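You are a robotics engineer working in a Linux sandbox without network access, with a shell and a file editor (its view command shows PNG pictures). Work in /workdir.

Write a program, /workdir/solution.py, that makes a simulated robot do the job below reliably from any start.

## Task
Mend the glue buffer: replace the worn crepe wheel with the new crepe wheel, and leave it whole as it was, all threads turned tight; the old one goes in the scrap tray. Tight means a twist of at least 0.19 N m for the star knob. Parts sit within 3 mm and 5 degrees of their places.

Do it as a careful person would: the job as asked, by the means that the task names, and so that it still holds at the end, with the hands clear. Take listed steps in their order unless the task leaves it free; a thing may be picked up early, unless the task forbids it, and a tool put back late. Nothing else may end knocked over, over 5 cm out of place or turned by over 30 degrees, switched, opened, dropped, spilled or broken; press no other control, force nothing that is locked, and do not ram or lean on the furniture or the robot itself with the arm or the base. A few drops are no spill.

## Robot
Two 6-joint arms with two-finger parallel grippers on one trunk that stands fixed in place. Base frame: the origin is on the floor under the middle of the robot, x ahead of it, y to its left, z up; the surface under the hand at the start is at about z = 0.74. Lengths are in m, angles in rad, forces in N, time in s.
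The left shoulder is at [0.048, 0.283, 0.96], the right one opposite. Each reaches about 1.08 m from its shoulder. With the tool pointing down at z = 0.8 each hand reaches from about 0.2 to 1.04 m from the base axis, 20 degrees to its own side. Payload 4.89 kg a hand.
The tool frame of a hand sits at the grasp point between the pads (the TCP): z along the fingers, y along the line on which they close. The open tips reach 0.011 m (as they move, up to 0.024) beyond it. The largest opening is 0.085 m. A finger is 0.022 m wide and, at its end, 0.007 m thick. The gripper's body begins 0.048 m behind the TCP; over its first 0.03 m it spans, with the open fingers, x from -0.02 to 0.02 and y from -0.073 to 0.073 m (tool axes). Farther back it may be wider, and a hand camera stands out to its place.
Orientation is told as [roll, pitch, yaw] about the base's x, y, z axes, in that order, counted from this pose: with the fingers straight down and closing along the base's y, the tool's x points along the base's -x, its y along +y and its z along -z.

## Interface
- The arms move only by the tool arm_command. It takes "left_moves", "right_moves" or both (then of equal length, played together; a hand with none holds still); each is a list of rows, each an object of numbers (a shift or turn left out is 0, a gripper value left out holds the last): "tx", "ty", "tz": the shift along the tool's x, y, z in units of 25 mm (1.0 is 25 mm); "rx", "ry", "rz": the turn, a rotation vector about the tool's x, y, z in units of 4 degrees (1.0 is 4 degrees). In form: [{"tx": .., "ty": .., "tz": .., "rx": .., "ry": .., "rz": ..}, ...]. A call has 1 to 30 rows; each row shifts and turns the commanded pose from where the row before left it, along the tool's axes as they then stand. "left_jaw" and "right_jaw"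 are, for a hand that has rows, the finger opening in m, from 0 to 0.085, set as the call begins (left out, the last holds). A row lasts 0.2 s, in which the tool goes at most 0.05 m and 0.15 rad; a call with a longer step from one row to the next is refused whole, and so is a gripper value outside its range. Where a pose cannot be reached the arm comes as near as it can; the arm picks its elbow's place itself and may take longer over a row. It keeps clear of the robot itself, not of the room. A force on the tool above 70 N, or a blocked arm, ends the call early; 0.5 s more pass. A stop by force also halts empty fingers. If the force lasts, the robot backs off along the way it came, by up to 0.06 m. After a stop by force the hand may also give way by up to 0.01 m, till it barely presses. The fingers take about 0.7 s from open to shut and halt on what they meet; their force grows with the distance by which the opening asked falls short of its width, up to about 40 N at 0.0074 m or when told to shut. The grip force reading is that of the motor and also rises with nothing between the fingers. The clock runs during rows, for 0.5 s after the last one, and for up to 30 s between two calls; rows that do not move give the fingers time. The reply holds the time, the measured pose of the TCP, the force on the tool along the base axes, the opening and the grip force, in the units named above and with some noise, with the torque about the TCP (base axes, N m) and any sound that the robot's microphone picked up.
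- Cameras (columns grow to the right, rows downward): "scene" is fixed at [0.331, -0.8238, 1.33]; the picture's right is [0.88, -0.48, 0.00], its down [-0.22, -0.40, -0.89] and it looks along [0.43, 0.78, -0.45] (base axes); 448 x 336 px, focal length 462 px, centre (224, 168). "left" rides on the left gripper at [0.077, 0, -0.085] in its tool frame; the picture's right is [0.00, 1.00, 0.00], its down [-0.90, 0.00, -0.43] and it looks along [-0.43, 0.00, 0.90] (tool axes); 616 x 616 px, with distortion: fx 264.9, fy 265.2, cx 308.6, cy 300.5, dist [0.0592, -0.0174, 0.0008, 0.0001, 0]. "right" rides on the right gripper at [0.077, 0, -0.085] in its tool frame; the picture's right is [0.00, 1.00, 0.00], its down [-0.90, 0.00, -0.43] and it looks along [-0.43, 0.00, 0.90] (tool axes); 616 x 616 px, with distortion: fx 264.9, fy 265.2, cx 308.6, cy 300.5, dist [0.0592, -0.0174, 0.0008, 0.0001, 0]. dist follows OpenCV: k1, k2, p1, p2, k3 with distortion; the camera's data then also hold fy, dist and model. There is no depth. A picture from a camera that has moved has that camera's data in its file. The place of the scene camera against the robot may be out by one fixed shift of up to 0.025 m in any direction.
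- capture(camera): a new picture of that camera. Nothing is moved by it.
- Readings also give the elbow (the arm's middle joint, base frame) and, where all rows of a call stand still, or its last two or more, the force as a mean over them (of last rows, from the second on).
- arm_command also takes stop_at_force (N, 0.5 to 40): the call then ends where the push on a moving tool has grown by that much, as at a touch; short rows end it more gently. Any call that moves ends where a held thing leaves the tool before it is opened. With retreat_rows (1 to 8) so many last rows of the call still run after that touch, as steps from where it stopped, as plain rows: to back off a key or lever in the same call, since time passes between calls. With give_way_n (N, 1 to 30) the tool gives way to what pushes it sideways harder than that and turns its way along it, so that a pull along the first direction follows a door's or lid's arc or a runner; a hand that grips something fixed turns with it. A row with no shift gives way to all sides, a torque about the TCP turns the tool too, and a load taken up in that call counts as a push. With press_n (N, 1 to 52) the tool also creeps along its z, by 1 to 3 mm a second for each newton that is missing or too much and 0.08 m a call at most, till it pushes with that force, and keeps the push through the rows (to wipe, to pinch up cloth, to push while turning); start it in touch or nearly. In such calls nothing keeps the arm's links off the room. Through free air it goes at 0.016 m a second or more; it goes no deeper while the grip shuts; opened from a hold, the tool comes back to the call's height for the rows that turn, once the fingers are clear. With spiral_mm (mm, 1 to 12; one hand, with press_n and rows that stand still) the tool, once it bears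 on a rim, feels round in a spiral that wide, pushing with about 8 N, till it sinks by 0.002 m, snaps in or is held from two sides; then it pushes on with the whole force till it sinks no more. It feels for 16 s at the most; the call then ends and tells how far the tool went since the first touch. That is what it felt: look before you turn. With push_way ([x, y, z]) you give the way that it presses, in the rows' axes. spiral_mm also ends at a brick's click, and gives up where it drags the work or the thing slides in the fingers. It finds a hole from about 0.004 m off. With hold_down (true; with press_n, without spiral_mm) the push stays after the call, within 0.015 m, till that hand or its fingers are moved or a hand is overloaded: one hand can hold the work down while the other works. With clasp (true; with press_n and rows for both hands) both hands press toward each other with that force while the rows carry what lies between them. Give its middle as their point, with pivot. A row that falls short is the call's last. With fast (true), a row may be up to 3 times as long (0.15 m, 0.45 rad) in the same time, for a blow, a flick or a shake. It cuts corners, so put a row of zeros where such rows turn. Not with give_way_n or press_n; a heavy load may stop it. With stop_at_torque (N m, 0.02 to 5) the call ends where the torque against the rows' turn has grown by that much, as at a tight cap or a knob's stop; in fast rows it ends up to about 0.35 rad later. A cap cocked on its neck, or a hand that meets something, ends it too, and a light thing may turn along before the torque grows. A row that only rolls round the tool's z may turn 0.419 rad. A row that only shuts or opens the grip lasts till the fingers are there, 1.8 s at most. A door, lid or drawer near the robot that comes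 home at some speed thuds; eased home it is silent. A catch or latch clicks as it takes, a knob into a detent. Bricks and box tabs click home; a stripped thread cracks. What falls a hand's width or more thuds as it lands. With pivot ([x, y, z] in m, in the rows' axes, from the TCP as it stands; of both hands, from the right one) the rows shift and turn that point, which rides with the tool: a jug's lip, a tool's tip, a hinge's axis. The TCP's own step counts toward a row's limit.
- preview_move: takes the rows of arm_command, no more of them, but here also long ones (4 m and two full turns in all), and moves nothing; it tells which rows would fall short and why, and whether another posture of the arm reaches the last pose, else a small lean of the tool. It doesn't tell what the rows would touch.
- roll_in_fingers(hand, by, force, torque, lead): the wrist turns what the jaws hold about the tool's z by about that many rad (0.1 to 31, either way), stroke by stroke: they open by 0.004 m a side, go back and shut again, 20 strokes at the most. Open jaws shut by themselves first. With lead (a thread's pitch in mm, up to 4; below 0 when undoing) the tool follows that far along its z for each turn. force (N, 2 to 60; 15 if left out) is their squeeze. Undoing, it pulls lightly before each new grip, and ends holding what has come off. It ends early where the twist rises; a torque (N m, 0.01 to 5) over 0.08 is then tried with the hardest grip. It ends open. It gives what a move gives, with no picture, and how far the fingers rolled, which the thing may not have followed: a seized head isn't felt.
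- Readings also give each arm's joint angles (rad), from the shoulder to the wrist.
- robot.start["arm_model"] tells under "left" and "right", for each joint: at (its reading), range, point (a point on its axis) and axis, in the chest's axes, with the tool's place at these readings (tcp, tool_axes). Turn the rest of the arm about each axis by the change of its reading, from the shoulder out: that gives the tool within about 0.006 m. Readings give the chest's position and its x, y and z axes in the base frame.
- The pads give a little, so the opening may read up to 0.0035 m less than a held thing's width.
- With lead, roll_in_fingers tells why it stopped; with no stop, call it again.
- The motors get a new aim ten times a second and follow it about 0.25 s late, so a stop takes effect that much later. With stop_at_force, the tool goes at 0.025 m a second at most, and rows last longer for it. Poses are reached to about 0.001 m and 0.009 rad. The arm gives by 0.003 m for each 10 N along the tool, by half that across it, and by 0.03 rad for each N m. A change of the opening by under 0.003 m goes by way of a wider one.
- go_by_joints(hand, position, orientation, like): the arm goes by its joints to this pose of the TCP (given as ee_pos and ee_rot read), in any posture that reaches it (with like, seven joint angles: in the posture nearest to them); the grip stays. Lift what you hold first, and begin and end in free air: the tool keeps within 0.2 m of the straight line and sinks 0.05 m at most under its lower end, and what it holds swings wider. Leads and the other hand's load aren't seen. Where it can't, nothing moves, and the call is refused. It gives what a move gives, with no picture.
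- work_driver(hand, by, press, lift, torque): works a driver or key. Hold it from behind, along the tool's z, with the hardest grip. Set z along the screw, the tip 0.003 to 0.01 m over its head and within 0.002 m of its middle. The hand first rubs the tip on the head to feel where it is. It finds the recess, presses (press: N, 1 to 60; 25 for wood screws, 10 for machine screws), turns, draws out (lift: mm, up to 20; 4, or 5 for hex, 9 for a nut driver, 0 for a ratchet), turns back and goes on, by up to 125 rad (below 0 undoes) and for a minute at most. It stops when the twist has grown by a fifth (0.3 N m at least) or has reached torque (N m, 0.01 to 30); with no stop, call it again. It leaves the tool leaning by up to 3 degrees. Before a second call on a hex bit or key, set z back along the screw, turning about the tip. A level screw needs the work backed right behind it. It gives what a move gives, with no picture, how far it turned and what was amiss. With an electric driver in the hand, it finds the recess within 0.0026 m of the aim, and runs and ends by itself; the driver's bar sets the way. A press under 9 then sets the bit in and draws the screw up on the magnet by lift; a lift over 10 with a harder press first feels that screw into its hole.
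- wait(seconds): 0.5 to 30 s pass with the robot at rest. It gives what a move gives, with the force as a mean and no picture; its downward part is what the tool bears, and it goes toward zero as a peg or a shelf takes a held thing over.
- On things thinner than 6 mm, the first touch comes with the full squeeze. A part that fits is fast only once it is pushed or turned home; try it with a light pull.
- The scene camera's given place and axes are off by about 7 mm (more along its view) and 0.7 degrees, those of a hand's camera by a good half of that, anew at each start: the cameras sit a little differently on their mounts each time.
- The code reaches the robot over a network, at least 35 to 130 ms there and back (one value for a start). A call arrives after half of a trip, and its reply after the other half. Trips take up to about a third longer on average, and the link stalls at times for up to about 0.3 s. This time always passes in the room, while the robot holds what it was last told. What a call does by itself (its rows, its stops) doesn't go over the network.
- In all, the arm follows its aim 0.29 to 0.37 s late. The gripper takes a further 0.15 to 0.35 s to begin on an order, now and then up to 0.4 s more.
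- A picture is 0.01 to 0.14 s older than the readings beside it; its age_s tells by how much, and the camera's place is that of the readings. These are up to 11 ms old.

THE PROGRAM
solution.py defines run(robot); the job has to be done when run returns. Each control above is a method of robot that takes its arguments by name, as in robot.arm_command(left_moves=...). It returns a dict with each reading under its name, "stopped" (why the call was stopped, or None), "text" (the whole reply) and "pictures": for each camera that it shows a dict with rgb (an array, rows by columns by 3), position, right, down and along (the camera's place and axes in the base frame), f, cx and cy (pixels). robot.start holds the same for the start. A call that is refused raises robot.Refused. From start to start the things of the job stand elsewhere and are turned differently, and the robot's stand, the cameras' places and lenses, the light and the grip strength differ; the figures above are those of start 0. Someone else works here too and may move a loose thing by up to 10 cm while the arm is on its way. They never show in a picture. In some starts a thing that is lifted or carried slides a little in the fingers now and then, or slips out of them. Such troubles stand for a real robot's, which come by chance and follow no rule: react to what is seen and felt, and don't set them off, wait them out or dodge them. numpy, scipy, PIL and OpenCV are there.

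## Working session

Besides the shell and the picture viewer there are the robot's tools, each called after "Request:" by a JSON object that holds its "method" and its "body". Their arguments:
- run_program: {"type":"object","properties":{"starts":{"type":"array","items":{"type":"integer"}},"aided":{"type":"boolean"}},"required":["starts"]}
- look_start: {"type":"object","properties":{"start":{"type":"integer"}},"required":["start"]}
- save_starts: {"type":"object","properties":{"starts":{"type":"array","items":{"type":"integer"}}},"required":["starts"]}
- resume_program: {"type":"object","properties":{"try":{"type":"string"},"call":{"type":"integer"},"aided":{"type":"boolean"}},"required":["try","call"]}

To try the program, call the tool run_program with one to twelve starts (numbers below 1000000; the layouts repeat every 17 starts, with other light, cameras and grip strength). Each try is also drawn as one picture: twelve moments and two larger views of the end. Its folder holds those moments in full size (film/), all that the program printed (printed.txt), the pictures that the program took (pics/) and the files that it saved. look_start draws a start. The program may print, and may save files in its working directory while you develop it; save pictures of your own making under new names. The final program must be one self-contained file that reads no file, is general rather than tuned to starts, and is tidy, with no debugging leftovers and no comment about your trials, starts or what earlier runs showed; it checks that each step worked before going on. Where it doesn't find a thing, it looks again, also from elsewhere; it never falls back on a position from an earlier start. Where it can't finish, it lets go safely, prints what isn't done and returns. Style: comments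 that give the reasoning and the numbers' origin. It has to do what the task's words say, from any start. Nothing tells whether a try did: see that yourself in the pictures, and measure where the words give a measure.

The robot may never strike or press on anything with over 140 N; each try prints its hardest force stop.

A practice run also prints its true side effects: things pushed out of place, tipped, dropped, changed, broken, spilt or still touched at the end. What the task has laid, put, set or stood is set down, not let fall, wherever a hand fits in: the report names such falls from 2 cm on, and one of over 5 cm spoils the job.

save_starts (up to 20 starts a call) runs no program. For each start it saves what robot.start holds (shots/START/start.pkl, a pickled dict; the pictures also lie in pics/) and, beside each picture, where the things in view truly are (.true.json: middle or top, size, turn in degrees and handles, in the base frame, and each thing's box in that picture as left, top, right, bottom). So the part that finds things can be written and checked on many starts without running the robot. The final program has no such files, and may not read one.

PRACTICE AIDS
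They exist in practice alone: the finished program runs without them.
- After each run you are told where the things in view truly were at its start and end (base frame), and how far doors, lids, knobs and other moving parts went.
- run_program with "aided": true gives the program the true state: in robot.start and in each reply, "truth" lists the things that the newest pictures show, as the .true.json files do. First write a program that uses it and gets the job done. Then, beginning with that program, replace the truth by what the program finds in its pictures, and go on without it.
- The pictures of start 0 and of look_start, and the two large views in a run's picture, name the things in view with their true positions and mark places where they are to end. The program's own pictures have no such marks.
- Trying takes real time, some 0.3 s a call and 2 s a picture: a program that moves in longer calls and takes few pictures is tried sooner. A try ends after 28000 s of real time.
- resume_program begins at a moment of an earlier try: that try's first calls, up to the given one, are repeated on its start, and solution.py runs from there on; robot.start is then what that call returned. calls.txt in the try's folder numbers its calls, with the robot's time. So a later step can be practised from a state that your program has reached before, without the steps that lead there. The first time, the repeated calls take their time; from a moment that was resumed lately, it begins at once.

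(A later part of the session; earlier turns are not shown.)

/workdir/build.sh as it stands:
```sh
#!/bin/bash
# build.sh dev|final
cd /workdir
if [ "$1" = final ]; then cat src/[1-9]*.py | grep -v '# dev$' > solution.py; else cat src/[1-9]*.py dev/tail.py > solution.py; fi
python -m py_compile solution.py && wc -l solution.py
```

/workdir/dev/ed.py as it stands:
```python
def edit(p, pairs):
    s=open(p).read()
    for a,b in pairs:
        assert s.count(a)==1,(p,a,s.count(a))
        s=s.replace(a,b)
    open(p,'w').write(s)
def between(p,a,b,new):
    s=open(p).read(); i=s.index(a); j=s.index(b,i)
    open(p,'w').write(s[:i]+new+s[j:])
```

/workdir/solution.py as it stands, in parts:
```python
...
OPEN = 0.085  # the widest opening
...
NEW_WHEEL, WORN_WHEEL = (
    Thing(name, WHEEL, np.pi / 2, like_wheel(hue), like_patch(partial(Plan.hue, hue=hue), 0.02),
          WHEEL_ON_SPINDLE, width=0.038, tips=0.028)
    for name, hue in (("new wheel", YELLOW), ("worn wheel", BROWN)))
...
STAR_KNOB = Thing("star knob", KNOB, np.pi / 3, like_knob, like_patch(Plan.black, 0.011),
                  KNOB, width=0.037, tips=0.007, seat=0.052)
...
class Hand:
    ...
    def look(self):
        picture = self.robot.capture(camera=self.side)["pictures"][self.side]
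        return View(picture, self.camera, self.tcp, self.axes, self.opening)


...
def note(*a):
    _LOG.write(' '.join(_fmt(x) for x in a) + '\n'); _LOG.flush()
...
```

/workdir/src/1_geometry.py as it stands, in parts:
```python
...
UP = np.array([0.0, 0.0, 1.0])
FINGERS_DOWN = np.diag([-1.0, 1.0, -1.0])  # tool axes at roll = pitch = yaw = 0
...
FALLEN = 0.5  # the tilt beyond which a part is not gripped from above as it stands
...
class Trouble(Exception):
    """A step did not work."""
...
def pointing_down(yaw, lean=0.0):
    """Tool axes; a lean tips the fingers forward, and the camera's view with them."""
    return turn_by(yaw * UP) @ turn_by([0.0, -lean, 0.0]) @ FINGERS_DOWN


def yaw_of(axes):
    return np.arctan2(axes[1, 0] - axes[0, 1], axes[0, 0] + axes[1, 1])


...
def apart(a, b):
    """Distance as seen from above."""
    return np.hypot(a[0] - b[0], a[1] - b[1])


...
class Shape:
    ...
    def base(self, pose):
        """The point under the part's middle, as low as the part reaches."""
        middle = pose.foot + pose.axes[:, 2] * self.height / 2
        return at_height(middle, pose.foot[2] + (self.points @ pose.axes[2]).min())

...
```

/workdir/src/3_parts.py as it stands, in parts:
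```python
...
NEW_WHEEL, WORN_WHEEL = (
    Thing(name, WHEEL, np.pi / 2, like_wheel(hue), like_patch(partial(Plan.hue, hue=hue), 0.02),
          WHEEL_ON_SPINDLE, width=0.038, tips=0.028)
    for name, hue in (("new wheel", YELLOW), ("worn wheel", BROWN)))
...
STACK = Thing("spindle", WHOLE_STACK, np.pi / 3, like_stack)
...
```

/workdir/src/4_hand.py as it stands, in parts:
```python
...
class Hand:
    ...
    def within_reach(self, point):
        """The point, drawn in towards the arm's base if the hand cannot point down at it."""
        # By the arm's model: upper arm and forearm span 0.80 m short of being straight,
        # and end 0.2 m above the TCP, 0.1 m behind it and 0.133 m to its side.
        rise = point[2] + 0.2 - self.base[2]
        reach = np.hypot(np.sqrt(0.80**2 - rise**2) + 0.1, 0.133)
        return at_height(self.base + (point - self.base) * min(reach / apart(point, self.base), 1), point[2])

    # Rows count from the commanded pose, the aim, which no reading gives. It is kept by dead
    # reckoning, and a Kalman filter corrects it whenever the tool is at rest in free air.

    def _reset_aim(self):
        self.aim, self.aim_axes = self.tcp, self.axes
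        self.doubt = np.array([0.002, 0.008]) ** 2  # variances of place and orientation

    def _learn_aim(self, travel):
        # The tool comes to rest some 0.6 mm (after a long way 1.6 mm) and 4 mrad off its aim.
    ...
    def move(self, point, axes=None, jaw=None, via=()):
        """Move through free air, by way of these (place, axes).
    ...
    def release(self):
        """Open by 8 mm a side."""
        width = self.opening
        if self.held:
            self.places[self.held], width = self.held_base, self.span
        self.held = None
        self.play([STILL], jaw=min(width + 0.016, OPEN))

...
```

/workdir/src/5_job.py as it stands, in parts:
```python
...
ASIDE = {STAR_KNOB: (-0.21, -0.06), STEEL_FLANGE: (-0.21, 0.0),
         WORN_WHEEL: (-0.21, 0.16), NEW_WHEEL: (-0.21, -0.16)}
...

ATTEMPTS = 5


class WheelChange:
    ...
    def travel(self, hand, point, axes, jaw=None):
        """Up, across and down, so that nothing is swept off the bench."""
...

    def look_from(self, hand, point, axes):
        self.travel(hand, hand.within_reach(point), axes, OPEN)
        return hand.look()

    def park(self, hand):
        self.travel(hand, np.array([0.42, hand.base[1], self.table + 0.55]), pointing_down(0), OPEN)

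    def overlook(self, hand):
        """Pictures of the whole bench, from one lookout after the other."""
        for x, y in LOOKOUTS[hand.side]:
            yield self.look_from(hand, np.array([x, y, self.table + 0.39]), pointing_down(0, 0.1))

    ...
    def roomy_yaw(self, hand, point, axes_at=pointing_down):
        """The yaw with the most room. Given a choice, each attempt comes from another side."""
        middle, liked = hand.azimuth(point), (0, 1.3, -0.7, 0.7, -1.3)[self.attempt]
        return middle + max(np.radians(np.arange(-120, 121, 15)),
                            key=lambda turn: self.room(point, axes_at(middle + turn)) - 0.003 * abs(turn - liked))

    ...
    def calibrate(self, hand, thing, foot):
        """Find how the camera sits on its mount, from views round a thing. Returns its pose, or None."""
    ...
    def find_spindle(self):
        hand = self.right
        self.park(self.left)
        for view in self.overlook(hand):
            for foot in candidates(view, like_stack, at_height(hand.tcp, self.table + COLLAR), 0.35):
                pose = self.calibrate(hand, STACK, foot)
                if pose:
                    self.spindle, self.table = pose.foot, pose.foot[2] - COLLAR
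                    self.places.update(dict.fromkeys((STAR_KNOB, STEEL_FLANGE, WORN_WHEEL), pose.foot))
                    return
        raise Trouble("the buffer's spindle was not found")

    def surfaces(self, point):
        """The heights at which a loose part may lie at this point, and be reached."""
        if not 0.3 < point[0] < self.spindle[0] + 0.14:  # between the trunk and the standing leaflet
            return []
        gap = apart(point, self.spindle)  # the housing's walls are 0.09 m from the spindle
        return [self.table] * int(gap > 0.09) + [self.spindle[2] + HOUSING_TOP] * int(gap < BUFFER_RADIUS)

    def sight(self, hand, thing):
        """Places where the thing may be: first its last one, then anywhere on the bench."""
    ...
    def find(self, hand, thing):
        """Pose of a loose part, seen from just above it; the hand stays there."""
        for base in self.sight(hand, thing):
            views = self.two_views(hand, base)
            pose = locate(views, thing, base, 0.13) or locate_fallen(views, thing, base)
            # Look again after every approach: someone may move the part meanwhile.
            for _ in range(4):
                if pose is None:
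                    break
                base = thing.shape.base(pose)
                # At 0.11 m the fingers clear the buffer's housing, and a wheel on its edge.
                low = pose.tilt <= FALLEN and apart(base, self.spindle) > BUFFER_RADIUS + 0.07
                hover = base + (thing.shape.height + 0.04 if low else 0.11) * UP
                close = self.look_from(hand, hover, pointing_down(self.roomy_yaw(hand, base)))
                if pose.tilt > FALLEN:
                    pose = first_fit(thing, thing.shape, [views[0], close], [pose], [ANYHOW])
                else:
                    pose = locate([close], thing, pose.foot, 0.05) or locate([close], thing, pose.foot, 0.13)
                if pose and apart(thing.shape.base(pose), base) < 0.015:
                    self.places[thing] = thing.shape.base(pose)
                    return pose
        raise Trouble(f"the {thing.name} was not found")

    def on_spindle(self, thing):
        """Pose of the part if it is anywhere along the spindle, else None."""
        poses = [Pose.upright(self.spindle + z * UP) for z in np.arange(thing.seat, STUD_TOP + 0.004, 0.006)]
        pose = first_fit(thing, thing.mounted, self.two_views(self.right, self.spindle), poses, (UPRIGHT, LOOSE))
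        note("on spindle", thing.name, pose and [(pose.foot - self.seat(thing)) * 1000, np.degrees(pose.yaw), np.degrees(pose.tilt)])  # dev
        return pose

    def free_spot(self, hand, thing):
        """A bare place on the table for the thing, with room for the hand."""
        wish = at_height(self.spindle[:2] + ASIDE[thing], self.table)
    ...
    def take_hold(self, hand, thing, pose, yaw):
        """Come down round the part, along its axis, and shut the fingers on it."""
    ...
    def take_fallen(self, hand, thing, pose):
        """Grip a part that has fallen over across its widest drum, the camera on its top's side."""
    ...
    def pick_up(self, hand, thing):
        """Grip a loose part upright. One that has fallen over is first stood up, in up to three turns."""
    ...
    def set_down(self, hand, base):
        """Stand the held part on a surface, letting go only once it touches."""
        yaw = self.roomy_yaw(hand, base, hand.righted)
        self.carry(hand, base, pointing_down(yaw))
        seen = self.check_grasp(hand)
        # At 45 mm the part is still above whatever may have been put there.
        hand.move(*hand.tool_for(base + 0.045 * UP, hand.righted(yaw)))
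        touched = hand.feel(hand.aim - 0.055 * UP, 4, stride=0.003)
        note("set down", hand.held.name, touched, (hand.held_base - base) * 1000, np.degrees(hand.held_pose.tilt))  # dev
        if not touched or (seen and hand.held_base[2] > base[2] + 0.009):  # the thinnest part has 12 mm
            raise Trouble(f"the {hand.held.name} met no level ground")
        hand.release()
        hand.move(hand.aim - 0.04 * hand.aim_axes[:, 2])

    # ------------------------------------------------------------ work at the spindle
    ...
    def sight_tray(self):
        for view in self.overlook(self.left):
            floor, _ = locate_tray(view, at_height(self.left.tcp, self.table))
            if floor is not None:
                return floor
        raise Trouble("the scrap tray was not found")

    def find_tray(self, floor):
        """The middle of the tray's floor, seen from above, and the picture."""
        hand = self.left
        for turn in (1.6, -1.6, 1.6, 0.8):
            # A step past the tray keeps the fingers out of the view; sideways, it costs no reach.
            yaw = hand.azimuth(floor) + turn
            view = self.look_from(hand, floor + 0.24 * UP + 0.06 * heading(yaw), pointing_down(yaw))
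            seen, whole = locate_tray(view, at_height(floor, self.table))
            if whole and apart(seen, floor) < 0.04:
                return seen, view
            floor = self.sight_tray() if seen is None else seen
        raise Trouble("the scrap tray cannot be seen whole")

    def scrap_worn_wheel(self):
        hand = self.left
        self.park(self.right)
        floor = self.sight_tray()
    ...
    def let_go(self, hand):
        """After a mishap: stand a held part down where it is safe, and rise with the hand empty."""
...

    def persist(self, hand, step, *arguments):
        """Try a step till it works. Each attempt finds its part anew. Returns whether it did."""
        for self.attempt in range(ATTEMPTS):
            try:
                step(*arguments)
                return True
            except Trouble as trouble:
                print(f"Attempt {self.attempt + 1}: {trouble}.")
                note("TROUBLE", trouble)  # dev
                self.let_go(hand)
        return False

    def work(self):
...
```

```bash
cd /workdir && rm -rf dev/src_v3 && cp -r src dev/src_v3 && python - <<'EOF'
exec(open('dev/ed.py').read())
edit('src/4_hand.py', [
('''    # Rows count from the commanded pose''',
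'''    def reaches(self, point):
        return apart(self.within_reach(point), point) < 0.001

    # Rows count from the commanded pose'''),
])
edit('src/5_job.py', [
('ATTEMPTS = 5\n', 'ATTEMPTS = 8  # of each step; a part that has to be stood up can slip again meanwhile\n'),
('(0, 1.3, -0.7, 0.7, -1.3)[self.attempt]', '(0, 1.3, -0.7, 0.7, -1.3)[self.attempt % 5]'),
('''    def surfaces(self, point):''',
'''    def calibrate_left(self):
        self.park(self.right)
        if not self.calibrate(self.left, STACK, self.spindle):
            raise Trouble("the left camera does not find the spindle")
        self.park(self.left)

    def surfaces(self, point):'''),
('''        """Pose of a loose part, seen from just above it; the hand stays there."""''',
 '''        """Pose of a loose part. If the hand reaches it, it is seen from just above, and the hand stays there."""'''),
('''                base = thing.shape.base(pose)
                # At 0.11 m''',
'''                base = thing.shape.base(pose)
                if not hand.reaches(base + 0.11 * UP):
                    self.places[thing] = base
                    return pose
                # At 0.11 m'''),
('''        for _ in range(4):
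            pose = self.find(hand, thing)
            if pose.tilt <= FALLEN:
                return self.take_hold(hand, thing, pose, yaw_of(hand.aim_axes @ FINGERS_DOWN))
            spot = self.free_spot(hand, thing)
            self.take_fallen(hand, thing, pose)
            self.set_down(hand, spot)
        raise Trouble(f"the {thing.name} does not stay upright")
''',
'''        for _ in range(4):
            pose = self.find(hand, thing)
            if not hand.reaches(self.places[thing] + 0.11 * UP):
                self.ask_for(hand, thing)
            elif pose.tilt > FALLEN:
                spot = self.free_spot(hand, thing)
                self.take_fallen(hand, thing, pose)
                self.set_down(hand, spot)
            else:
                return self.take_hold(hand, thing, pose, yaw_of(hand.aim_axes @ FINGERS_DOWN))
        raise Trouble(f"the {thing.name} does not stay upright")

    def ask_for(self, hand, thing):
        """Have the other hand bring a part that has rolled away to where both reach it."""
        helper = self.left if hand is self.right else self.right
        if not helper.reaches(self.places[thing] + 0.11 * UP):
            raise Trouble(f"the {thing.name} is out of reach")
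        self.park(hand)
        try:
            spot = self.free_spot(helper, WORN_WHEEL)
            self.pick_up(helper, thing)
            self.set_down(helper, spot)
        finally:
            self.let_go(helper)
            self.park(helper)
'''),
('''        hand.release()
        hand.move(hand.aim - 0.04 * hand.aim_axes[:, 2])
''',
'''        hand.release()
        hand.move(hand.aim + 0.05 * UP, pointing_down(yaw))  # leaning, the hand could come too near its own arm
'''),
('''        floor = self.sight_tray()
        if not hand.camera.mount.any():
            if not any(self.calibrate(hand, WORN_WHEEL, foot) for foot in self.sight(hand, WORN_WHEEL)):
                raise Trouble("the worn wheel was not found")
        floor, _ = self.find_tray(floor)
''',
'''        floor, _ = self.find_tray(self.sight_tray())
'''),
])
EOF
grep -n "def work" -A22 src/5_job.py; grep calibrated runs/026_*/log.txt
```

```text
547:    def work(self):
548-        steps = [("find the spindle", self.find_spindle),
549-                 ("take off the star knob", self.take_off, STAR_KNOB),
550-                 ("take off the flange", self.take_off, STEEL_FLANGE),
551-                 ("take off the worn wheel", self.take_off, WORN_WHEEL),
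552-                 ("fit the new wheel", self.put_on, NEW_WHEEL),
553-                 ("fit the flange", self.put_on, STEEL_FLANGE),
554-                 ("screw the star knob tight", self.screw_on_knob)]
555-        while steps and self.persist(self.right, *steps[0][1:]):
556-            del steps[0]
557-        undone = [step[0] for step in steps]
558-        if "take off the worn wheel" in undone or not self.persist(self.left, self.scrap_worn_wheel):
559-            undone.append("put the worn wheel in the scrap tray")
560-        for hand in (self.left, self.right):
561-            if not self.persist(hand, self.park, hand):
562-                undone.append(f"take the {hand.side} hand away")
563-        print("Not done: " + "; ".join(undone) + "." if undone else "The wheel is changed.")
564-
565-
566-def run(robot):
567-    WheelChange(robot).work()
runs/026_start33/log.txt:calibrated right [ 0.2222 -0.2711  0.6704 -3.6773  1.6274  0.6232] [ 0.7    -0.0002  0.8408] 0.760
runs/026_start33/log.txt:calibrated left [ 0.4143 -0.5175 -6.4742  4.0769 -1.8932 -0.4644] [0.4357 0.1818 0.7405] 0.874
runs/026_start34/log.txt:calibrated right [ 0.4721 -3.4781  2.0789  6.1661  2.8935 -4.8159] [ 0.7    -0.0501  0.84  ] 0.697
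runs/026_start34/log.txt:calibrated left [-0.2968 -2.8701 -8.1637 -3.1423 11.279  -2.912 ] [0.4902 0.1375 0.7403] 0.928
runs/026_start35/log.txt:calibrated right [-1.0426 -2.8716 -4.9707  4.2027 -3.547   2.1344] [ 0.6499 -0.1002  0.8406] 0.660
runs/026_start35/log.txt:calibrated left [-3.2489  2.7487  0.7412  5.1141 -2.3979 -2.8653] [0.4437 0.0839 0.7405] 0.889
runs/026_start36/log.txt:calibrated right [  0.5603   3.2883   0.4188   4.7144  -3.6018 -11.5384] [ 0.7999 -0.0002  0.8407] 0.851
runs/026_start36/log.txt:calibrated left [-2.26    1.4022  7.322   4.8151 -2.0441 -2.2448] [0.5942 0.1849 0.7401] 0.905
runs/026_start37/log.txt:calibrated right [ 2.4863  0.3973 -6.4946  3.4909  7.666  -5.1217] [ 0.7499 -0.0501  0.8406] 0.806
runs/026_start37/log.txt:calibrated left [ 2.896   1.8903 -6.5984 -0.9626  1.613   4.3807] [0.5323 0.1378 0.7405] 0.879
runs/026_start38/log.txt:calibrated right [ 1.9352  2.151  -1.8941  6.2859 -5.8391 -2.3295] [ 0.8498 -0.1001  0.8399] 0.821
runs/026_start38/log.txt:calibrated left [-0.5947  3.2288  1.2739  5.0348  4.6602  4.4804] [0.5173 0.0588 0.7402] 0.868
runs/026_start39/log.txt:calibrated right [2.7933 5.7396 9.515  2.5552 5.3653 0.5451] [ 0.7999 -0.0002  0.8394] 0.660
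runs/026_start39/log.txt:calibrated left [ 0.0275  0.5348  9.1368  7.6273 -8.2543 -5.4886] [0.5865 0.1904 0.7397] 0.916
runs/026_start40/log.txt:calibrated right [-5.0485  3.8952  2.4738  8.0148 -5.1757  3.4011] [ 0.7499 -0.      0.8403] 0.745
runs/026_start40/log.txt:calibrated left [ 4.5171  5.2553 -1.1803 -0.8159 -6.8731  3.6796] [0.5391 0.1674 0.7411] 0.939
runs/026_start41/log.txt:calibrated right [-0.5745  0.8075 -0.146  10.2092  0.1826 -3.5955] [ 0.75   -0.05    0.8399] 0.851
runs/026_start41/log.txt:calibrated left [ 0.6401 -0.6376  1.1695 -4.7642  1.6744 10.2869] [0.5306 0.1502 0.7403] 0.938
runs/026_start42/log.txt:calibrated right [-2.6232  1.8573  1.5483 16.8853 -2.7493  1.3394] [ 0.7999 -0.0002  0.8405] 0.735
runs/026_start42/log.txt:calibrated left [ -2.4973  -2.4656  -2.0052 -11.3351   3.0496  -5.8096] [0.582  0.1919 0.7393] 0.868
runs/026_start43/log.txt:calibrated right [-0.147   0.3397  5.9163  2.0372  1.9831  5.1287] [ 0.75   -0.1503  0.8401] 0.809
runs/026_start43/log.txt:calibrated left [ -2.4704  -0.7615  -3.221    7.4432 -10.0095   6.144 ] [0.5404 0.0104 0.741 ] 0.931
runs/026_start44/log.txt:calibrated right [ 0.6782 -4.0413 -0.0235  7.7163  9.2551 -6.1026] [ 0.8    -0.0003  0.8402] 0.806
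runs/026_start44/log.txt:calibrated left [ 2.038  -0.3061 -2.0645 -2.4229  2.9829  2.5308] [0.4752 0.0929 0.7406] 0.889
```

```bash
cd /workdir && python - <<'EOF'
exec(open('dev/ed.py').read())
edit('src/5_job.py', [
('''    def look_from(self, hand, point, axes):
        self.travel(hand, hand.within_reach(point), axes, OPEN)
        return hand.look()

    def park(self, hand):
        self.travel(hand, np.array([0.42, hand.base[1], self.table + 0.55]), pointing_down(0), OPEN)
''',
'''    def other(self, hand):
        return self.left if hand is self.right else self.right

    def park(self, hand):
        rest = np.array([0.42, hand.base[1], self.table + 0.55])
        if np.linalg.norm(hand.aim - rest) > 0.02:
            self.travel(hand, rest, pointing_down(0), OPEN)

    def look_from(self, hand, point, axes):
        self.park(self.other(hand))  # all work begins with a look, so the arms keep out of each other's way
        self.travel(hand, hand.within_reach(point), axes, OPEN)
        return hand.look()
'''),
('''        hand = self.right
        self.park(self.left)
        for view in self.overlook(hand):''', '''        hand = self.right
        for view in self.overlook(hand):'''),
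('''        self.park(self.right)
        if not self.calibrate(self.left, STACK, self.spindle):
            raise Trouble("the left camera does not find the spindle")
        self.park(self.left)
''', '''        if not self.calibrate(self.left, STACK, self.spindle):
            raise Trouble("the left camera does not find the spindle")
'''),
('''        helper = self.left if hand is self.right else self.right
''', '''        helper = self.other(hand)
'''),
('''        self.park(hand)
        try:
            spot = self.free_spot(helper, WORN_WHEEL)
            self.pick_up(helper, thing)
            self.set_down(helper, spot)
        finally:
            self.let_go(helper)
            self.park(helper)
''', '''        spot = self.free_spot(helper, WORN_WHEEL)
        self.pick_up(helper, thing)
        self.set_down(helper, spot)
'''),
('''        hand = self.left
        self.park(self.right)
''', '''        hand = self.left
'''),
('def persist(self, hand, step, *arguments):', 'def persist(self, step, *arguments):'),
('''                self.let_go(hand)
        return False
''', '''                for hand in (self.left, self.right):
                    self.let_go(hand)
        return False
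'''),
('''                 ("take off the star knob", self''', '''                 ("calibrate the left camera", self.calibrate_left),
                 ("take off the star knob", self'''),
('self.persist(self.right, *steps[0][1:])', 'self.persist(*steps[0][1:])'),
('self.persist(self.left, self.scrap_worn_wheel)', 'self.persist(self.scrap_worn_wheel)'),
('self.persist(hand, self.park, hand)', 'self.persist(self.park, hand)'),
])
EOF
cat > dev/exp_cal.py <<'EOF'

def _work(self):
    global ATTEMPTS
    ATTEMPTS = 1
    self.persist(self.find_spindle)
    self.persist(self.calibrate_left)
WheelChange.work = _work
EOF
./build.sh dev && cat dev/exp_cal.py >> solution.py && python -m py_compile solution.py
```

```text
1369 solution.py
```

Request:
{"method": "run_program", "body": {"starts": [33,34,35,36,37,38,39,40,41,42,43,29], "aided": true}}

```text
start 33: the program ran to its end; ended at 60 s after 34 calls; force stops 0; side effects: none; picture: runs/029_start33/film.png
truly, at the start (base frame, m): new crepe wheel middle [0.544, -0.156, 0.76], turned -148.0 degrees; steel flange middle [0.7, 0.0, 0.886], turned -90.0 degrees; star knob middle [0.7, 0.0, 0.904], turned -90.0 degrees; worn crepe wheel middle [0.7, 0.0, 0.86], turned -90.0 degrees; scrap tray top [0.603, 0.274, 0.744], turned -123.0 degrees; felt wheel middle [0.73, -0.37, 0.76], turned -80.0 degrees; leaflet middle [0.928, -0.252, 0.873], turned -95.0 degrees; scrap tray middle [0.603, 0.274, 0.757], turned -123.0 degrees
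truly, at the end (base frame, m): new crepe wheel middle [0.544, -0.156, 0.76], turned -148.0 degrees; steel flange middle [0.7, 0.0, 0.886], turned -90.0 degrees; star knob middle [0.7, 0.0, 0.904], turned -90.0 degrees; worn crepe wheel middle [0.7, 0.0, 0.86], turned -90.0 degrees; scrap tray top [0.603, 0.274, 0.744], turned -123.0 degrees; scrap tray middle [0.603, 0.274, 0.757], turned -123.0 degrees; leaflet middle [0.928, -0.252, 0.873], turned -95.0 degrees; felt wheel middle [0.73, -0.37, 0.76], turned -80.0 degrees

start 34: the program ran to its end; ended at 60 s after 34 calls; force stops 0; side effects: none; picture: runs/029_start34/film.png
truly, at the start (base frame, m): new crepe wheel middle [0.657, -0.291, 0.76], turned -157.0 degrees; steel flange middle [0.7, -0.05, 0.886], turned -90.0 degrees; star knob middle [0.7, -0.05, 0.904], turned -90.0 degrees; worn crepe wheel middle [0.7, -0.05, 0.86], turned -90.0 degrees; scrap tray top [0.73, 0.222, 0.744], turned -53.0 degrees; scrap tray middle [0.73, 0.222, 0.757], turned -53.0 degrees
truly, at the end (base frame, m): new crepe wheel middle [0.657, -0.291, 0.76], turned -157.0 degrees; steel flange middle [0.7, -0.05, 0.886], turned -90.0 degrees; star knob middle [0.7, -0.05, 0.904], turned -90.0 degrees; worn crepe wheel middle [0.7, -0.05, 0.86], turned -90.0 degrees; scrap tray top [0.73, 0.222, 0.744], turned -53.0 degrees; scrap tray middle [0.73, 0.222, 0.757], turned -53.0 degrees; leaflet middle [0.944, -0.297, 0.873], turned -93.0 degrees; felt wheel middle [0.73, -0.42, 0.76], turned -80.0 degrees

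start 35: the program ran to its end; ended at 64 s after 35 calls; force stops 0; side effects: none; picture: runs/029_start35/film.png
truly, at the start (base frame, m): new crepe wheel middle [0.666, -0.344, 0.76], turned 88.0 degrees; steel flange middle [0.65, -0.1, 0.886], turned -90.0 degrees; star knob middle [0.65, -0.1, 0.904], turned -90.0 degrees; worn crepe wheel middle [0.65, -0.1, 0.86], turned -90.0 degrees; scrap tray top [0.63, 0.201, 0.744], turned -53.0 degrees; leaflet middle [0.89, -0.383, 0.873], turned -90.0 degrees; felt wheel middle [0.68, -0.47, 0.76], turned -80.0 degrees
truly, at the end (base frame, m): new crepe wheel middle [0.666, -0.344, 0.76], turned 88.0 degrees; steel flange middle [0.65, -0.1, 0.886], turned -90.0 degrees; star knob middle [0.65, -0.1, 0.904], turned -90.0 degrees; worn crepe wheel middle [0.65, -0.1, 0.86], turned -90.0 degrees; scrap tray top [0.63, 0.201, 0.744], turned -53.0 degrees; scrap tray middle [0.63, 0.201, 0.757], turned -53.0 degrees; leaflet middle [0.89, -0.383, 0.873], turned -90.0 degrees; felt wheel middle [0.68, -0.47, 0.76], turned -80.0 degrees

start 36: the program ran to its end; ended at 60 s after 34 calls; force stops 0; side effects: none; picture: runs/029_start36/film.png
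truly, at the start (base frame, m): new crepe wheel middle [0.69, -0.248, 0.76], turned 147.0 degrees; steel flange middle [0.8, 0.0, 0.886], turned -90.0 degrees; star knob middle [0.8, 0.0, 0.904], turned -90.0 degrees; worn crepe wheel middle [0.8, 0.0, 0.86], turned -90.0 degrees; scrap tray top [0.855, 0.259, 0.744], turned -123.0 degrees; felt wheel middle [0.83, -0.37, 0.76], turned -80.0 degrees
truly, at the end (base frame, m): new crepe wheel middle [0.69, -0.248, 0.76], turned 147.0 degrees; steel flange middle [0.8, 0.0, 0.886], turned -90.0 degrees; star knob middle [0.8, 0.0, 0.904], turned -90.0 degrees; worn crepe wheel middle [0.8, 0.0, 0.86], turned -90.0 degrees; scrap tray top [0.855, 0.259, 0.744], turned -123.0 degrees; leaflet middle [1.048, -0.169, 0.873], turned -86.0 degrees; scrap tray middle [0.855, 0.259, 0.757], turned -123.0 degrees; felt wheel middle [0.83, -0.37, 0.76], turned -80.0 degrees

start 37: the program ran to its end; ended at 61 s after 34 calls; force stops 0; side effects: none; picture: runs/029_start37/film.png
truly, at the start (base frame, m): new crepe wheel middle [0.811, -0.264, 0.76], turned 118.0 degrees; steel flange middle [0.75, -0.05, 0.886], turned -90.0 degrees; star knob middle [0.75, -0.05, 0.904], turned -90.0 degrees; worn crepe wheel middle [0.75, -0.05, 0.86], turned -90.0 degrees; scrap tray top [0.72, 0.293, 0.744], turned -58.0 degrees; scrap tray middle [0.72, 0.293, 0.757], turned -58.0 degrees
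truly, at the end (base frame, m): new crepe wheel middle [0.811, -0.264, 0.76], turned 118.0 degrees; steel flange middle [0.75, -0.05, 0.886], turned -90.0 degrees; star knob middle [0.75, -0.05, 0.904], turned -90.0 degrees; worn crepe wheel middle [0.75, -0.05, 0.86], turned -90.0 degrees; scrap tray top [0.72, 0.293, 0.744], turned -58.0 degrees; scrap tray middle [0.72, 0.293, 0.757], turned -58.0 degrees; leaflet middle [1.059, -0.283, 0.873], turned -89.0 degrees; felt wheel middle [0.78, -0.42, 0.76], turned -80.0 degrees

start 38: the program ran to its end; ended at 63 s after 34 calls; force stops 0; side effects: none; picture: runs/029_start38/film.png
truly, at the start (base frame, m): new crepe wheel middle [0.807, -0.306, 0.76], turned -174.0 degrees; steel flange middle [0.85, -0.1, 0.886], turned -90.0 degrees; star knob middle [0.85, -0.1, 0.904], turned -90.0 degrees; worn crepe wheel middle [0.85, -0.1, 0.86], turned -90.0 degrees; scrap tray top [0.849, 0.214, 0.744], turned -106.0 degrees
truly, at the end (base frame, m): new crepe wheel middle [0.807, -0.306, 0.76], turned -174.0 degrees; steel flange middle [0.85, -0.1, 0.886], turned -90.0 degrees; star knob middle [0.85, -0.1, 0.904], turned -90.0 degrees; worn crepe wheel middle [0.85, -0.1, 0.86], turned -90.0 degrees; scrap tray top [0.849, 0.214, 0.744], turned -106.0 degrees; scrap tray middle [0.849, 0.214, 0.757], turned -106.0 degrees; leaflet middle [1.115, -0.341, 0.873], turned -92.0 degrees

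start 39: the program ran to its end; ended at 61 s after 34 calls; force stops 0; side effects: none; picture: runs/029_start39/film.png
truly, at the start (base frame, m): new crepe wheel middle [0.677, -0.198, 0.76], turned -59.0 degrees; steel flange middle [0.8, 0.0, 0.886], turned -90.0 degrees; star knob middle [0.8, 0.0, 0.904], turned -90.0 degrees; worn crepe wheel middle [0.8, 0.0, 0.86], turned -90.0 degrees; scrap tray top [0.779, 0.392, 0.744], turned -83.0 degrees
truly, at the end (base frame, m): new crepe wheel middle [0.677, -0.198, 0.76], turned -59.0 degrees; steel flange middle [0.8, 0.0, 0.886], turned -90.0 degrees; star knob middle [0.8, 0.0, 0.904], turned -90.0 degrees; worn crepe wheel middle [0.8, 0.0, 0.86], turned -90.0 degrees; scrap tray top [0.779, 0.392, 0.744], turned -83.0 degrees; leaflet middle [1.077, -0.211, 0.873], turned -91.0 degrees; felt wheel middle [0.83, -0.37, 0.76], turned -80.0 degrees; scrap tray middle [0.779, 0.392, 0.757], turned -83.0 degrees

start 40: the program ran to its end; ended at 62 s after 34 calls; force stops 0; side effects: none; picture: runs/029_start40/film.png
truly, at the start (base frame, m): new crepe wheel middle [0.504, -0.08, 0.76], turned -32.0 degrees; steel flange middle [0.75, 0.0, 0.886], turned -90.0 degrees; star knob middle [0.75, 0.0, 0.904], turned -90.0 degrees; worn crepe wheel middle [0.75, 0.0, 0.86], turned -90.0 degrees; scrap tray top [0.652, 0.323, 0.744], turned -59.0 degrees; scrap tray middle [0.652, 0.323, 0.757], turned -59.0 degrees
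truly, at the end (base frame, m): new crepe wheel middle [0.504, -0.08, 0.76], turned -32.0 degrees; steel flange middle [0.75, 0.0, 0.886], turned -90.0 degrees; star knob middle [0.75, 0.0, 0.904], turned -90.0 degrees; worn crepe wheel middle [0.75, 0.0, 0.86], turned -90.0 degrees; scrap tray top [0.652, 0.323, 0.744], turned -59.0 degrees; leaflet middle [1.02, -0.144, 0.873], turned -80.0 degrees; scrap tray middle [0.652, 0.323, 0.757], turned -59.0 degrees; felt wheel middle [0.78, -0.37, 0.76], turned -80.0 degrees

start 41: the program ran to its end; ended at 59 s after 34 calls; force stops 0; side effects: none; picture: runs/029_start41/film.png
truly, at the start (base frame, m): new crepe wheel middle [0.738, -0.228, 0.76], turned -85.0 degrees; steel flange middle [0.75, -0.05, 0.886], turned -90.0 degrees; star knob middle [0.75, -0.05, 0.904], turned -90.0 degrees; worn crepe wheel middle [0.75, -0.05, 0.86], turned -90.0 degrees; scrap tray top [0.785, 0.353, 0.744], turned -103.0 degrees; scrap tray middle [0.785, 0.353, 0.757], turned -103.0 degrees
truly, at the end (base frame, m): new crepe wheel middle [0.738, -0.228, 0.76], turned -85.0 degrees; steel flange middle [0.75, -0.05, 0.886], turned -90.0 degrees; star knob middle [0.75, -0.05, 0.904], turned -90.0 degrees; worn crepe wheel middle [0.75, -0.05, 0.86], turned -90.0 degrees; scrap tray top [0.785, 0.353, 0.744], turned -103.0 degrees; felt wheel middle [0.78, -0.42, 0.76], turned -80.0 degrees; leaflet middle [0.971, -0.392, 0.873], turned -93.0 degrees

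start 42: the program ran to its end; ended at 63 s after 34 calls; force stops 0; side effects: none; picture: runs/029_start42/film.png
truly, at the start (base frame, m): new crepe wheel middle [0.793, -0.207, 0.76], turned 41.0 degrees; steel flange middle [0.8, 0.0, 0.886], turned -90.0 degrees; star knob middle [0.8, 0.0, 0.904], turned -90.0 degrees; worn crepe wheel middle [0.8, 0.0, 0.86], turned -90.0 degrees; scrap tray top [0.895, 0.286, 0.744], turned -75.0 degrees
truly, at the end (base frame, m): new crepe wheel middle [0.793, -0.207, 0.76], turned 41.0 degrees; steel flange middle [0.8, 0.0, 0.886], turned -90.0 degrees; star knob middle [0.8, 0.0, 0.904], turned -90.0 degrees; worn crepe wheel middle [0.8, 0.0, 0.86], turned -90.0 degrees; scrap tray top [0.895, 0.286, 0.744], turned -75.0 degrees; scrap tray middle [0.895, 0.286, 0.757], turned -75.0 degrees; leaflet middle [1.11, -0.244, 0.873], turned -89.0 degrees; felt wheel middle [0.83, -0.37, 0.76], turned -80.0 degrees

start 43: the program ran to its end; ended at 63 s after 34 calls; force stops 0; side effects: none; picture: runs/029_start43/film.png
truly, at the start (base frame, m): new crepe wheel middle [0.59, -0.425, 0.76], turned -89.0 degrees; steel flange middle [0.75, -0.15, 0.886], turned -90.0 degrees; star knob middle [0.75, -0.15, 0.904], turned -90.0 degrees; worn crepe wheel middle [0.75, -0.15, 0.86], turned -90.0 degrees; scrap tray top [0.805, 0.189, 0.744], turned -115.0 degrees
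truly, at the end (base frame, m): new crepe wheel middle [0.59, -0.425, 0.76], turned -89.0 degrees; steel flange middle [0.75, -0.15, 0.886], turned -90.0 degrees; star knob middle [0.75, -0.15, 0.904], turned -90.0 degrees; worn crepe wheel middle [0.75, -0.15, 0.86], turned -90.0 degrees; scrap tray top [0.805, 0.189, 0.744], turned -115.0 degrees; leaflet middle [0.974, -0.424, 0.873], turned -90.0 degrees; scrap tray middle [0.805, 0.189, 0.757], turned -115.0 degrees; felt wheel middle [0.78, -0.52, 0.76], turned -80.0 degrees

start 29: the program ran to its end; ended at 63 s after 34 calls; force stops 0; side effects: none; picture: runs/029_start29/film.png
truly, at the start (base frame, m): new crepe wheel middle [0.845, -0.323, 0.76], turned 34.0 degrees; steel flange middle [0.8, -0.1, 0.886], turned -90.0 degrees; star knob middle [0.8, -0.1, 0.904], turned -90.0 degrees; worn crepe wheel middle [0.8, -0.1, 0.86], turned -90.0 degrees; scrap tray top [0.888, 0.215, 0.744], turned -87.0 degrees
truly, at the end (base frame, m): new crepe wheel middle [0.845, -0.323, 0.76], turned 34.0 degrees; steel flange middle [0.8, -0.1, 0.886], turned -90.0 degrees; star knob middle [0.8, -0.1, 0.904], turned -90.0 degrees; worn crepe wheel middle [0.8, -0.1, 0.86], turned -90.0 degrees; scrap tray top [0.888, 0.215, 0.744], turned -87.0 degrees; scrap tray middle [0.888, 0.215, 0.757], turned -87.0 degrees; leaflet middle [1.096, -0.322, 0.873], turned -93.0 degrees; felt wheel middle [0.83, -0.47, 0.76], turned -80.0 degrees
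```

```bash
cd /workdir && for s in 33 34 35 36 37 38 39 40 41 42 43 29; do echo "$s new $(grep 'calibrated left' runs/029_start$s/log.txt)"; echo "$s old $(grep 'calibrated left' runs/02[68]_start$s/log.txt | cut -d: -f2)"; done
```

```text
33 new calibrated left [ 0.53   -0.7687 -6.7643  8.1097  1.0744 -1.092 ] [ 0.7    -0.0002  0.8407] 0.773
33 old calibrated left [ 0.4143 -0.5175 -6.4742  4.0769 -1.8932 -0.4644] [0.4357 0.1818 0.7405] 0.874
34 new calibrated left [-1.0362 -2.5434 -9.1413 -3.6535  8.5382 -0.6766] [ 0.6999 -0.0501  0.8413] 0.856
34 old calibrated left [-0.2968 -2.8701 -8.1637 -3.1423 11.279  -2.912 ] [0.4902 0.1375 0.7403] 0.928
35 new calibrated left [-2.7307  3.1674  0.5837  3.4095 -1.4994 -2.345 ] [ 0.6499 -0.1002  0.8409] 0.810
35 old calibrated left [-3.2489  2.7487  0.7412  5.1141 -2.3979 -2.8653] [0.4437 0.0839 0.7405] 0.889
36 new calibrated left [-1.1719  2.0946  6.3469  4.0209  0.3885 -1.9789] [ 0.7999 -0.0001  0.8413] 0.794
36 old calibrated left [-2.26    1.4022  7.322   4.8151 -2.0441 -2.2448] [0.5942 0.1849 0.7401] 0.905
37 new calibrated left [ 0.9672 -0.4929 -6.8576  7.7866 -2.7443 -0.2358] [ 0.7499 -0.0502  0.8397] 0.771
37 old calibrated left [ 2.896   1.8903 -6.5984 -0.9626  1.613   4.3807] [0.5323 0.1378 0.7405] 0.879
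38 new calibrated left [-0.9999  3.6734 -0.1369  6.3679  0.7987  1.386 ] [ 0.85   -0.1003  0.841 ] 0.617
38 old calibrated left [-0.5947  3.2288  1.2739  5.0348  4.6602  4.4804] [0.5173 0.0588 0.7402] 0.868
39 new calibrated left [ 0.4756 -0.9234  8.608  15.606  -8.124  -3.6435] [ 0.8    -0.0002  0.8401] 0.778
39 old calibrated left [ 0.0275  0.5348  9.1368  7.6273 -8.2543 -5.4886] [0.5865 0.1904 0.7397] 0.916
40 new calibrated left [ 4.519   5.61   -0.5569 -2.3041 -5.6882  4.1284] [0.7498 0.0001 0.8407] 0.851
40 old calibrated left [ 4.5171  5.2553 -1.1803 -0.8159 -6.8731  3.6796] [0.5391 0.1674 0.7411] 0.939
41 new calibrated left [ 0.3551 -1.3726  1.6147 -1.0679  0.1762  3.0143] [ 0.75   -0.0501  0.8398] 0.855
41 old calibrated left [ 0.6401 -0.6376  1.1695 -4.7642  1.6744 10.2869] [0.5306 0.1502 0.7403] 0.938
42 new calibrated left [-2.4873 -2.9493 -3.5912 -5.0815  0.2581 -1.3408] [ 0.8    -0.0002  0.8402] 0.742
42 old calibrated left [ -2.4973  -2.4656  -2.0052 -11.3351   3.0496  -5.8096] [0.582  0.1919 0.7393] 0.868
43 new calibrated left [ -2.5501  -1.0093  -2.3832   7.3075 -11.3158   9.0437] [ 0.75   -0.1502  0.8402] 0.827
43 old calibrated left [ -2.4704  -0.7615  -3.221    7.4432 -10.0095   6.144 ] [0.5404 0.0104 0.741 ] 0.931
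29 new calibrated left [ 6.176   2.562   0.9129 -1.0006 -2.7583 -5.7122] [ 0.7999 -0.1002  0.8409] 0.777
29 old calibrated left [ 5.6536  3.2364  2.43   -3.7896 -5.3565  0.1496] [0.5882 0.084  0.7402] 0.917
```

View /workdir/runs/029_start38/film.png

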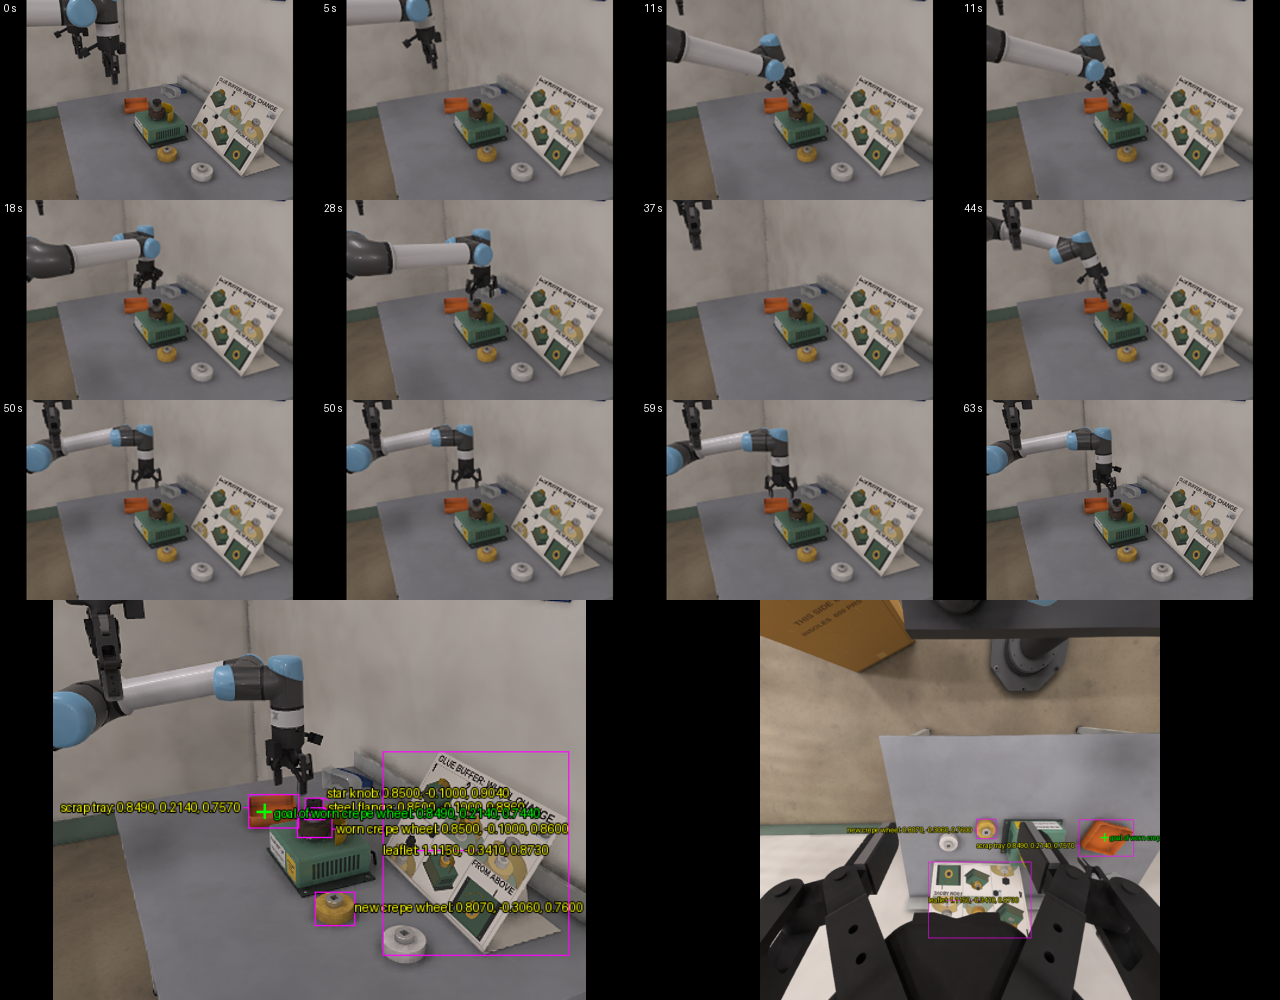

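```bash
cd /workdir && python - <<'EOF'
exec(open('dev/ed.py').read())
edit('src/5_job.py', [
('''        if not self.calibrate(self.left, STACK, self.spindle):
            raise Trouble("the left camera does not find the spindle")
''', '''        """Done now, the left hand can help from the outset. The worn wheel gives it a second chance."""
        self.calibrate(self.left, STACK, self.spindle)
'''),
('''        floor, _ = self.find_tray(self.sight_tray())
''', '''        if not hand.camera.mount.any():
            if not any(self.calibrate(hand, WORN_WHEEL, foot) for foot in self.sight(hand, WORN_WHEEL)):
                raise Trouble("the worn wheel was not found")
        floor, _ = self.find_tray(self.sight_tray())
'''),
])
EOF
cat > dev/exp_far.py <<'EOF'

# ======== practice only: the left hand lays a part beyond the right hand's reach ========
_put_on, _screw = WheelChange.put_on, WheelChange.screw_on_knob
_DONE = set()
def _far(self, thing):
    if thing in _DONE or thing is NEW_WHEEL: return
    _DONE.add(thing)
    rng = np.random.default_rng(int(1e5 * abs(self.spindle[0] + self.spindle[1] * 7)) + len(_DONE))
    old = ASIDE[thing]
    ASIDE[thing] = [(0.10, 0.2), (0.5 - self.spindle[0], 0.42 - self.spindle[1]), (0.62 - self.spindle[0], 0.5 - self.spindle[1])][rng.integers(3)]
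    spot = self.free_spot(self.left, thing); ASIDE[thing] = old
    was = self.places[thing]
    self.pick_up(self.left, thing); self.set_down(self.left, spot)
    self.places[thing] = was
    print('moved', thing.name, spot.round(3)); note('MOVED', thing.name, spot)
def _p(self, thing): _far(self, thing); _put_on(self, thing)
def _s(self): _far(self, STAR_KNOB); _screw(self)
WheelChange.put_on, WheelChange.screw_on_knob = _p, _s
EOF
./build.sh dev && cat dev/exp_far.py >> solution.py && python -m py_compile solution.py
```

```text
1372 solution.py
```

Request:
{"method": "run_program", "body": {"starts": [30,35,38,43,33,41], "aided": true}}

```text
start 30: the program ran to its end; ended at 2702 s after 953 calls; force stops 0; side effects: none; picture: runs/030_start30/film.png
truly, at the start (base frame, m): new crepe wheel middle [0.773, -0.197, 0.76], turned -130.0 degrees; steel flange middle [0.8, 0.0, 0.886], turned -90.0 degrees; star knob middle [0.8, 0.0, 0.904], turned -90.0 degrees; worn crepe wheel middle [0.8, 0.0, 0.86], turned -90.0 degrees; scrap tray top [0.703, 0.376, 0.744], turned -108.0 degrees
truly, at the end (base frame, m): new crepe wheel middle [0.8, 0.0, 0.86], turned -178.0 degrees; steel flange middle [0.801, 0.0, 0.886], turned 43.0 degrees; star knob middle [0.558, 0.506, 0.752], turned 57.0 degrees; worn crepe wheel middle [0.703, 0.376, 0.764], turned -51.0 degrees; scrap tray top [0.703, 0.376, 0.744], turned -108.0 degrees
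Attempt 1: the flange slipped out of the fingers.
moved flange [0.56  0.506 0.741]
Attempt 1: the flange slipped out of the fingers.
moved star knob [0.558 0.506 0.741]
Attempt 1: the star knob was not found.
Attempt 2: the star knob was not found.
Attempt 3: the star knob was not found.
Attempt 4: the star knob was not found.
Attempt 5: the star knob was not found.
Attempt 6: the star knob was not found.
Attempt 7: the star knob was not found.
Attempt 8: the star knob was not found.
Not done: screw the star knob tight.

start 35: the program ran to its end; ended at 2242 s after 869 calls; force stops 0; side effects: none; picture: runs/030_start35/film.png
truly, at the start (base frame, m): new crepe wheel middle [0.666, -0.344, 0.76], turned 88.0 degrees; steel flange middle [0.65, -0.1, 0.886], turned -90.0 degrees; star knob middle [0.65, -0.1, 0.904], turned -90.0 degrees; worn crepe wheel middle [0.65, -0.1, 0.86], turned -90.0 degrees; scrap tray top [0.63, 0.201, 0.744], turned -53.0 degrees; leaflet middle [0.89, -0.383, 0.873], turned -90.0 degrees; felt wheel middle [0.68, -0.47, 0.76], turned -80.0 degrees
truly, at the end (base frame, m): new crepe wheel middle [0.65, -0.1, 0.86], turned 0.0 degrees; steel flange middle [0.5, 0.404, 0.746], turned -28.0 degrees; star knob middle [0.44, -0.161, 0.752], turned -4.0 degrees; worn crepe wheel middle [0.631, 0.202, 0.764], turned -48.0 degrees; scrap tray top [0.63, 0.201, 0.744], turned -53.0 degrees
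moved flange [0.5   0.406 0.74 ]
Attempt 1: the flange was not found.
Attempt 2: the flange was not found.
Attempt 3: the flange was not found.
Attempt 4: the flange was not found.
Attempt 5: the flange was not found.
Attempt 6: the flange was not found.
Attempt 7: the flange was not found.
Attempt 8: the flange was not found.
Not done: fit the flange; screw the star knob tight.

start 38: the program ran to its end; ended at 3004 s after 992 calls; force stops 0; side effects: none; picture: runs/030_start38/film.png
truly, at the start (base frame, m): new crepe wheel middle [0.807, -0.306, 0.76], turned -174.0 degrees; steel flange middle [0.85, -0.1, 0.886], turned -90.0 degrees; star knob middle [0.85, -0.1, 0.904], turned -90.0 degrees; worn crepe wheel middle [0.85, -0.1, 0.86], turned -90.0 degrees; scrap tray top [0.849, 0.214, 0.744], turned -106.0 degrees
truly, at the end (base frame, m): new crepe wheel middle [0.85, -0.1, 0.86], turned 89.0 degrees; steel flange middle [0.849, -0.101, 0.886], turned 171.0 degrees; star knob middle [0.619, 0.403, 0.752], turned 46.0 degrees; worn crepe wheel middle [0.85, 0.214, 0.764], turned -59.0 degrees; scrap tray top [0.849, 0.214, 0.744], turned -106.0 degrees
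Attempt 1: the new wheel slipped out of the fingers.
Attempt 1: the left hand does not reach [1.   0.11 0.82].
While letting go, the flange slipped out of the fingers.
moved star knob [0.62  0.404 0.739]
Attempt 1: the star knob was not found.
Attempt 2: the star knob was not found.
Attempt 3: the star knob was not found.
Attempt 4: the star knob was not found.
Attempt 5: the star knob was not found.
Attempt 6: the star knob was not found.
Attempt 7: the star knob was not found.
Attempt 8: the star knob was not found.
Not done: screw the star knob tight.

start 43: the program ran to its end; ended at 778 s after 365 calls; force stops 0; side effects: none; picture: runs/030_start43/film.png
truly, at the start (base frame, m): new crepe wheel middle [0.59, -0.425, 0.76], turned -89.0 degrees; steel flange middle [0.75, -0.15, 0.886], turned -90.0 degrees; star knob middle [0.75, -0.15, 0.904], turned -90.0 degrees; worn crepe wheel middle [0.75, -0.15, 0.86], turned -90.0 degrees; scrap tray top [0.805, 0.189, 0.744], turned -115.0 degrees
truly, at the end (base frame, m): new crepe wheel middle [0.75, -0.15, 0.86], turned -90.0 degrees; steel flange middle [0.749, -0.15, 0.886], turned -101.0 degrees; star knob middle [0.75, -0.15, 0.904], turned -19.0 degrees; worn crepe wheel middle [0.807, 0.189, 0.764], turned -50.0 degrees; scrap tray top [0.805, 0.189, 0.744], turned -115.0 degrees
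moved flange [0.5   0.354 0.741]
Attempt 1: the star knob slipped out of the fingers.
The wheel is changed.

start 33: the program ran to its end; ended at 2676 s after 910 calls; force stops 0; side effects: none; picture: runs/030_start33/film.png
truly, at the start (base frame, m): new crepe wheel middle [0.544, -0.156, 0.76], turned -148.0 degrees; steel flange middle [0.7, 0.0, 0.886], turned -90.0 degrees; star knob middle [0.7, 0.0, 0.904], turned -90.0 degrees; worn crepe wheel middle [0.7, 0.0, 0.86], turned -90.0 degrees; scrap tray top [0.603, 0.274, 0.744], turned -123.0 degrees; felt wheel middle [0.73, -0.37, 0.76], turned -80.0 degrees; leaflet middle [0.928, -0.252, 0.873], turned -95.0 degrees; scrap tray middle [0.603, 0.274, 0.757], turned -123.0 degrees
truly, at the end (base frame, m): new crepe wheel middle [0.7, 0.0, 0.86], turned -180.0 degrees; steel flange middle [0.699, 0.0, 0.886], turned -89.0 degrees; star knob middle [0.62, 0.498, 0.752], turned 43.0 degrees; worn crepe wheel middle [0.603, 0.274, 0.764], turned -55.0 degrees; scrap tray top [0.604, 0.274, 0.744], turned -123.0 degrees
Attempt 1: the flange slipped out of the fingers.
moved flange [0.488 0.426 0.74 ]
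moved star knob [0.62 0.5  0.74]
Attempt 1: the star knob was not found.
Attempt 2: the star knob was not found.
Attempt 3: the star knob was not found.
Attempt 4: the star knob was not found.
Attempt 5: the star knob was not found.
Attempt 6: the star knob was not found.
Attempt 7: the star knob was not found.
Attempt 8: the star knob was not found.
Not done: screw the star knob tight.

start 41: the program ran to its end; ended at 2446 s after 846 calls; force stops 0; side effects: none; picture: runs/030_start41/film.png
truly, at the start (base frame, m): new crepe wheel middle [0.738, -0.228, 0.76], turned -85.0 degrees; steel flange middle [0.75, -0.05, 0.886], turned -90.0 degrees; star knob middle [0.75, -0.05, 0.904], turned -90.0 degrees; worn crepe wheel middle [0.75, -0.05, 0.86], turned -90.0 degrees; scrap tray top [0.785, 0.353, 0.744], turned -103.0 degrees; scrap tray middle [0.785, 0.353, 0.757], turned -103.0 degrees
truly, at the end (base frame, m): new crepe wheel middle [0.75, -0.05, 0.86], turned -90.0 degrees; steel flange middle [0.75, -0.049, 0.886], turned -94.0 degrees; star knob middle [0.621, 0.456, 0.752], turned 51.0 degrees; worn crepe wheel middle [0.787, 0.354, 0.764], turned -48.0 degrees; scrap tray top [0.785, 0.353, 0.744], turned -103.0 degrees
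moved flange [0.85  0.172 0.74 ]
moved star knob [0.62  0.456 0.74 ]
Attempt 1: the star knob was not found.
Attempt 2: something is in the right hand's way.
Attempt 3: the star knob was not found.
Attempt 4: the star knob was not found.
Attempt 5: the star knob was not found.
Attempt 6: the star knob was not found.
Attempt 7: the star knob was not found.
Attempt 8: the star knob was not found.
Not done: screw the star knob tight.
```

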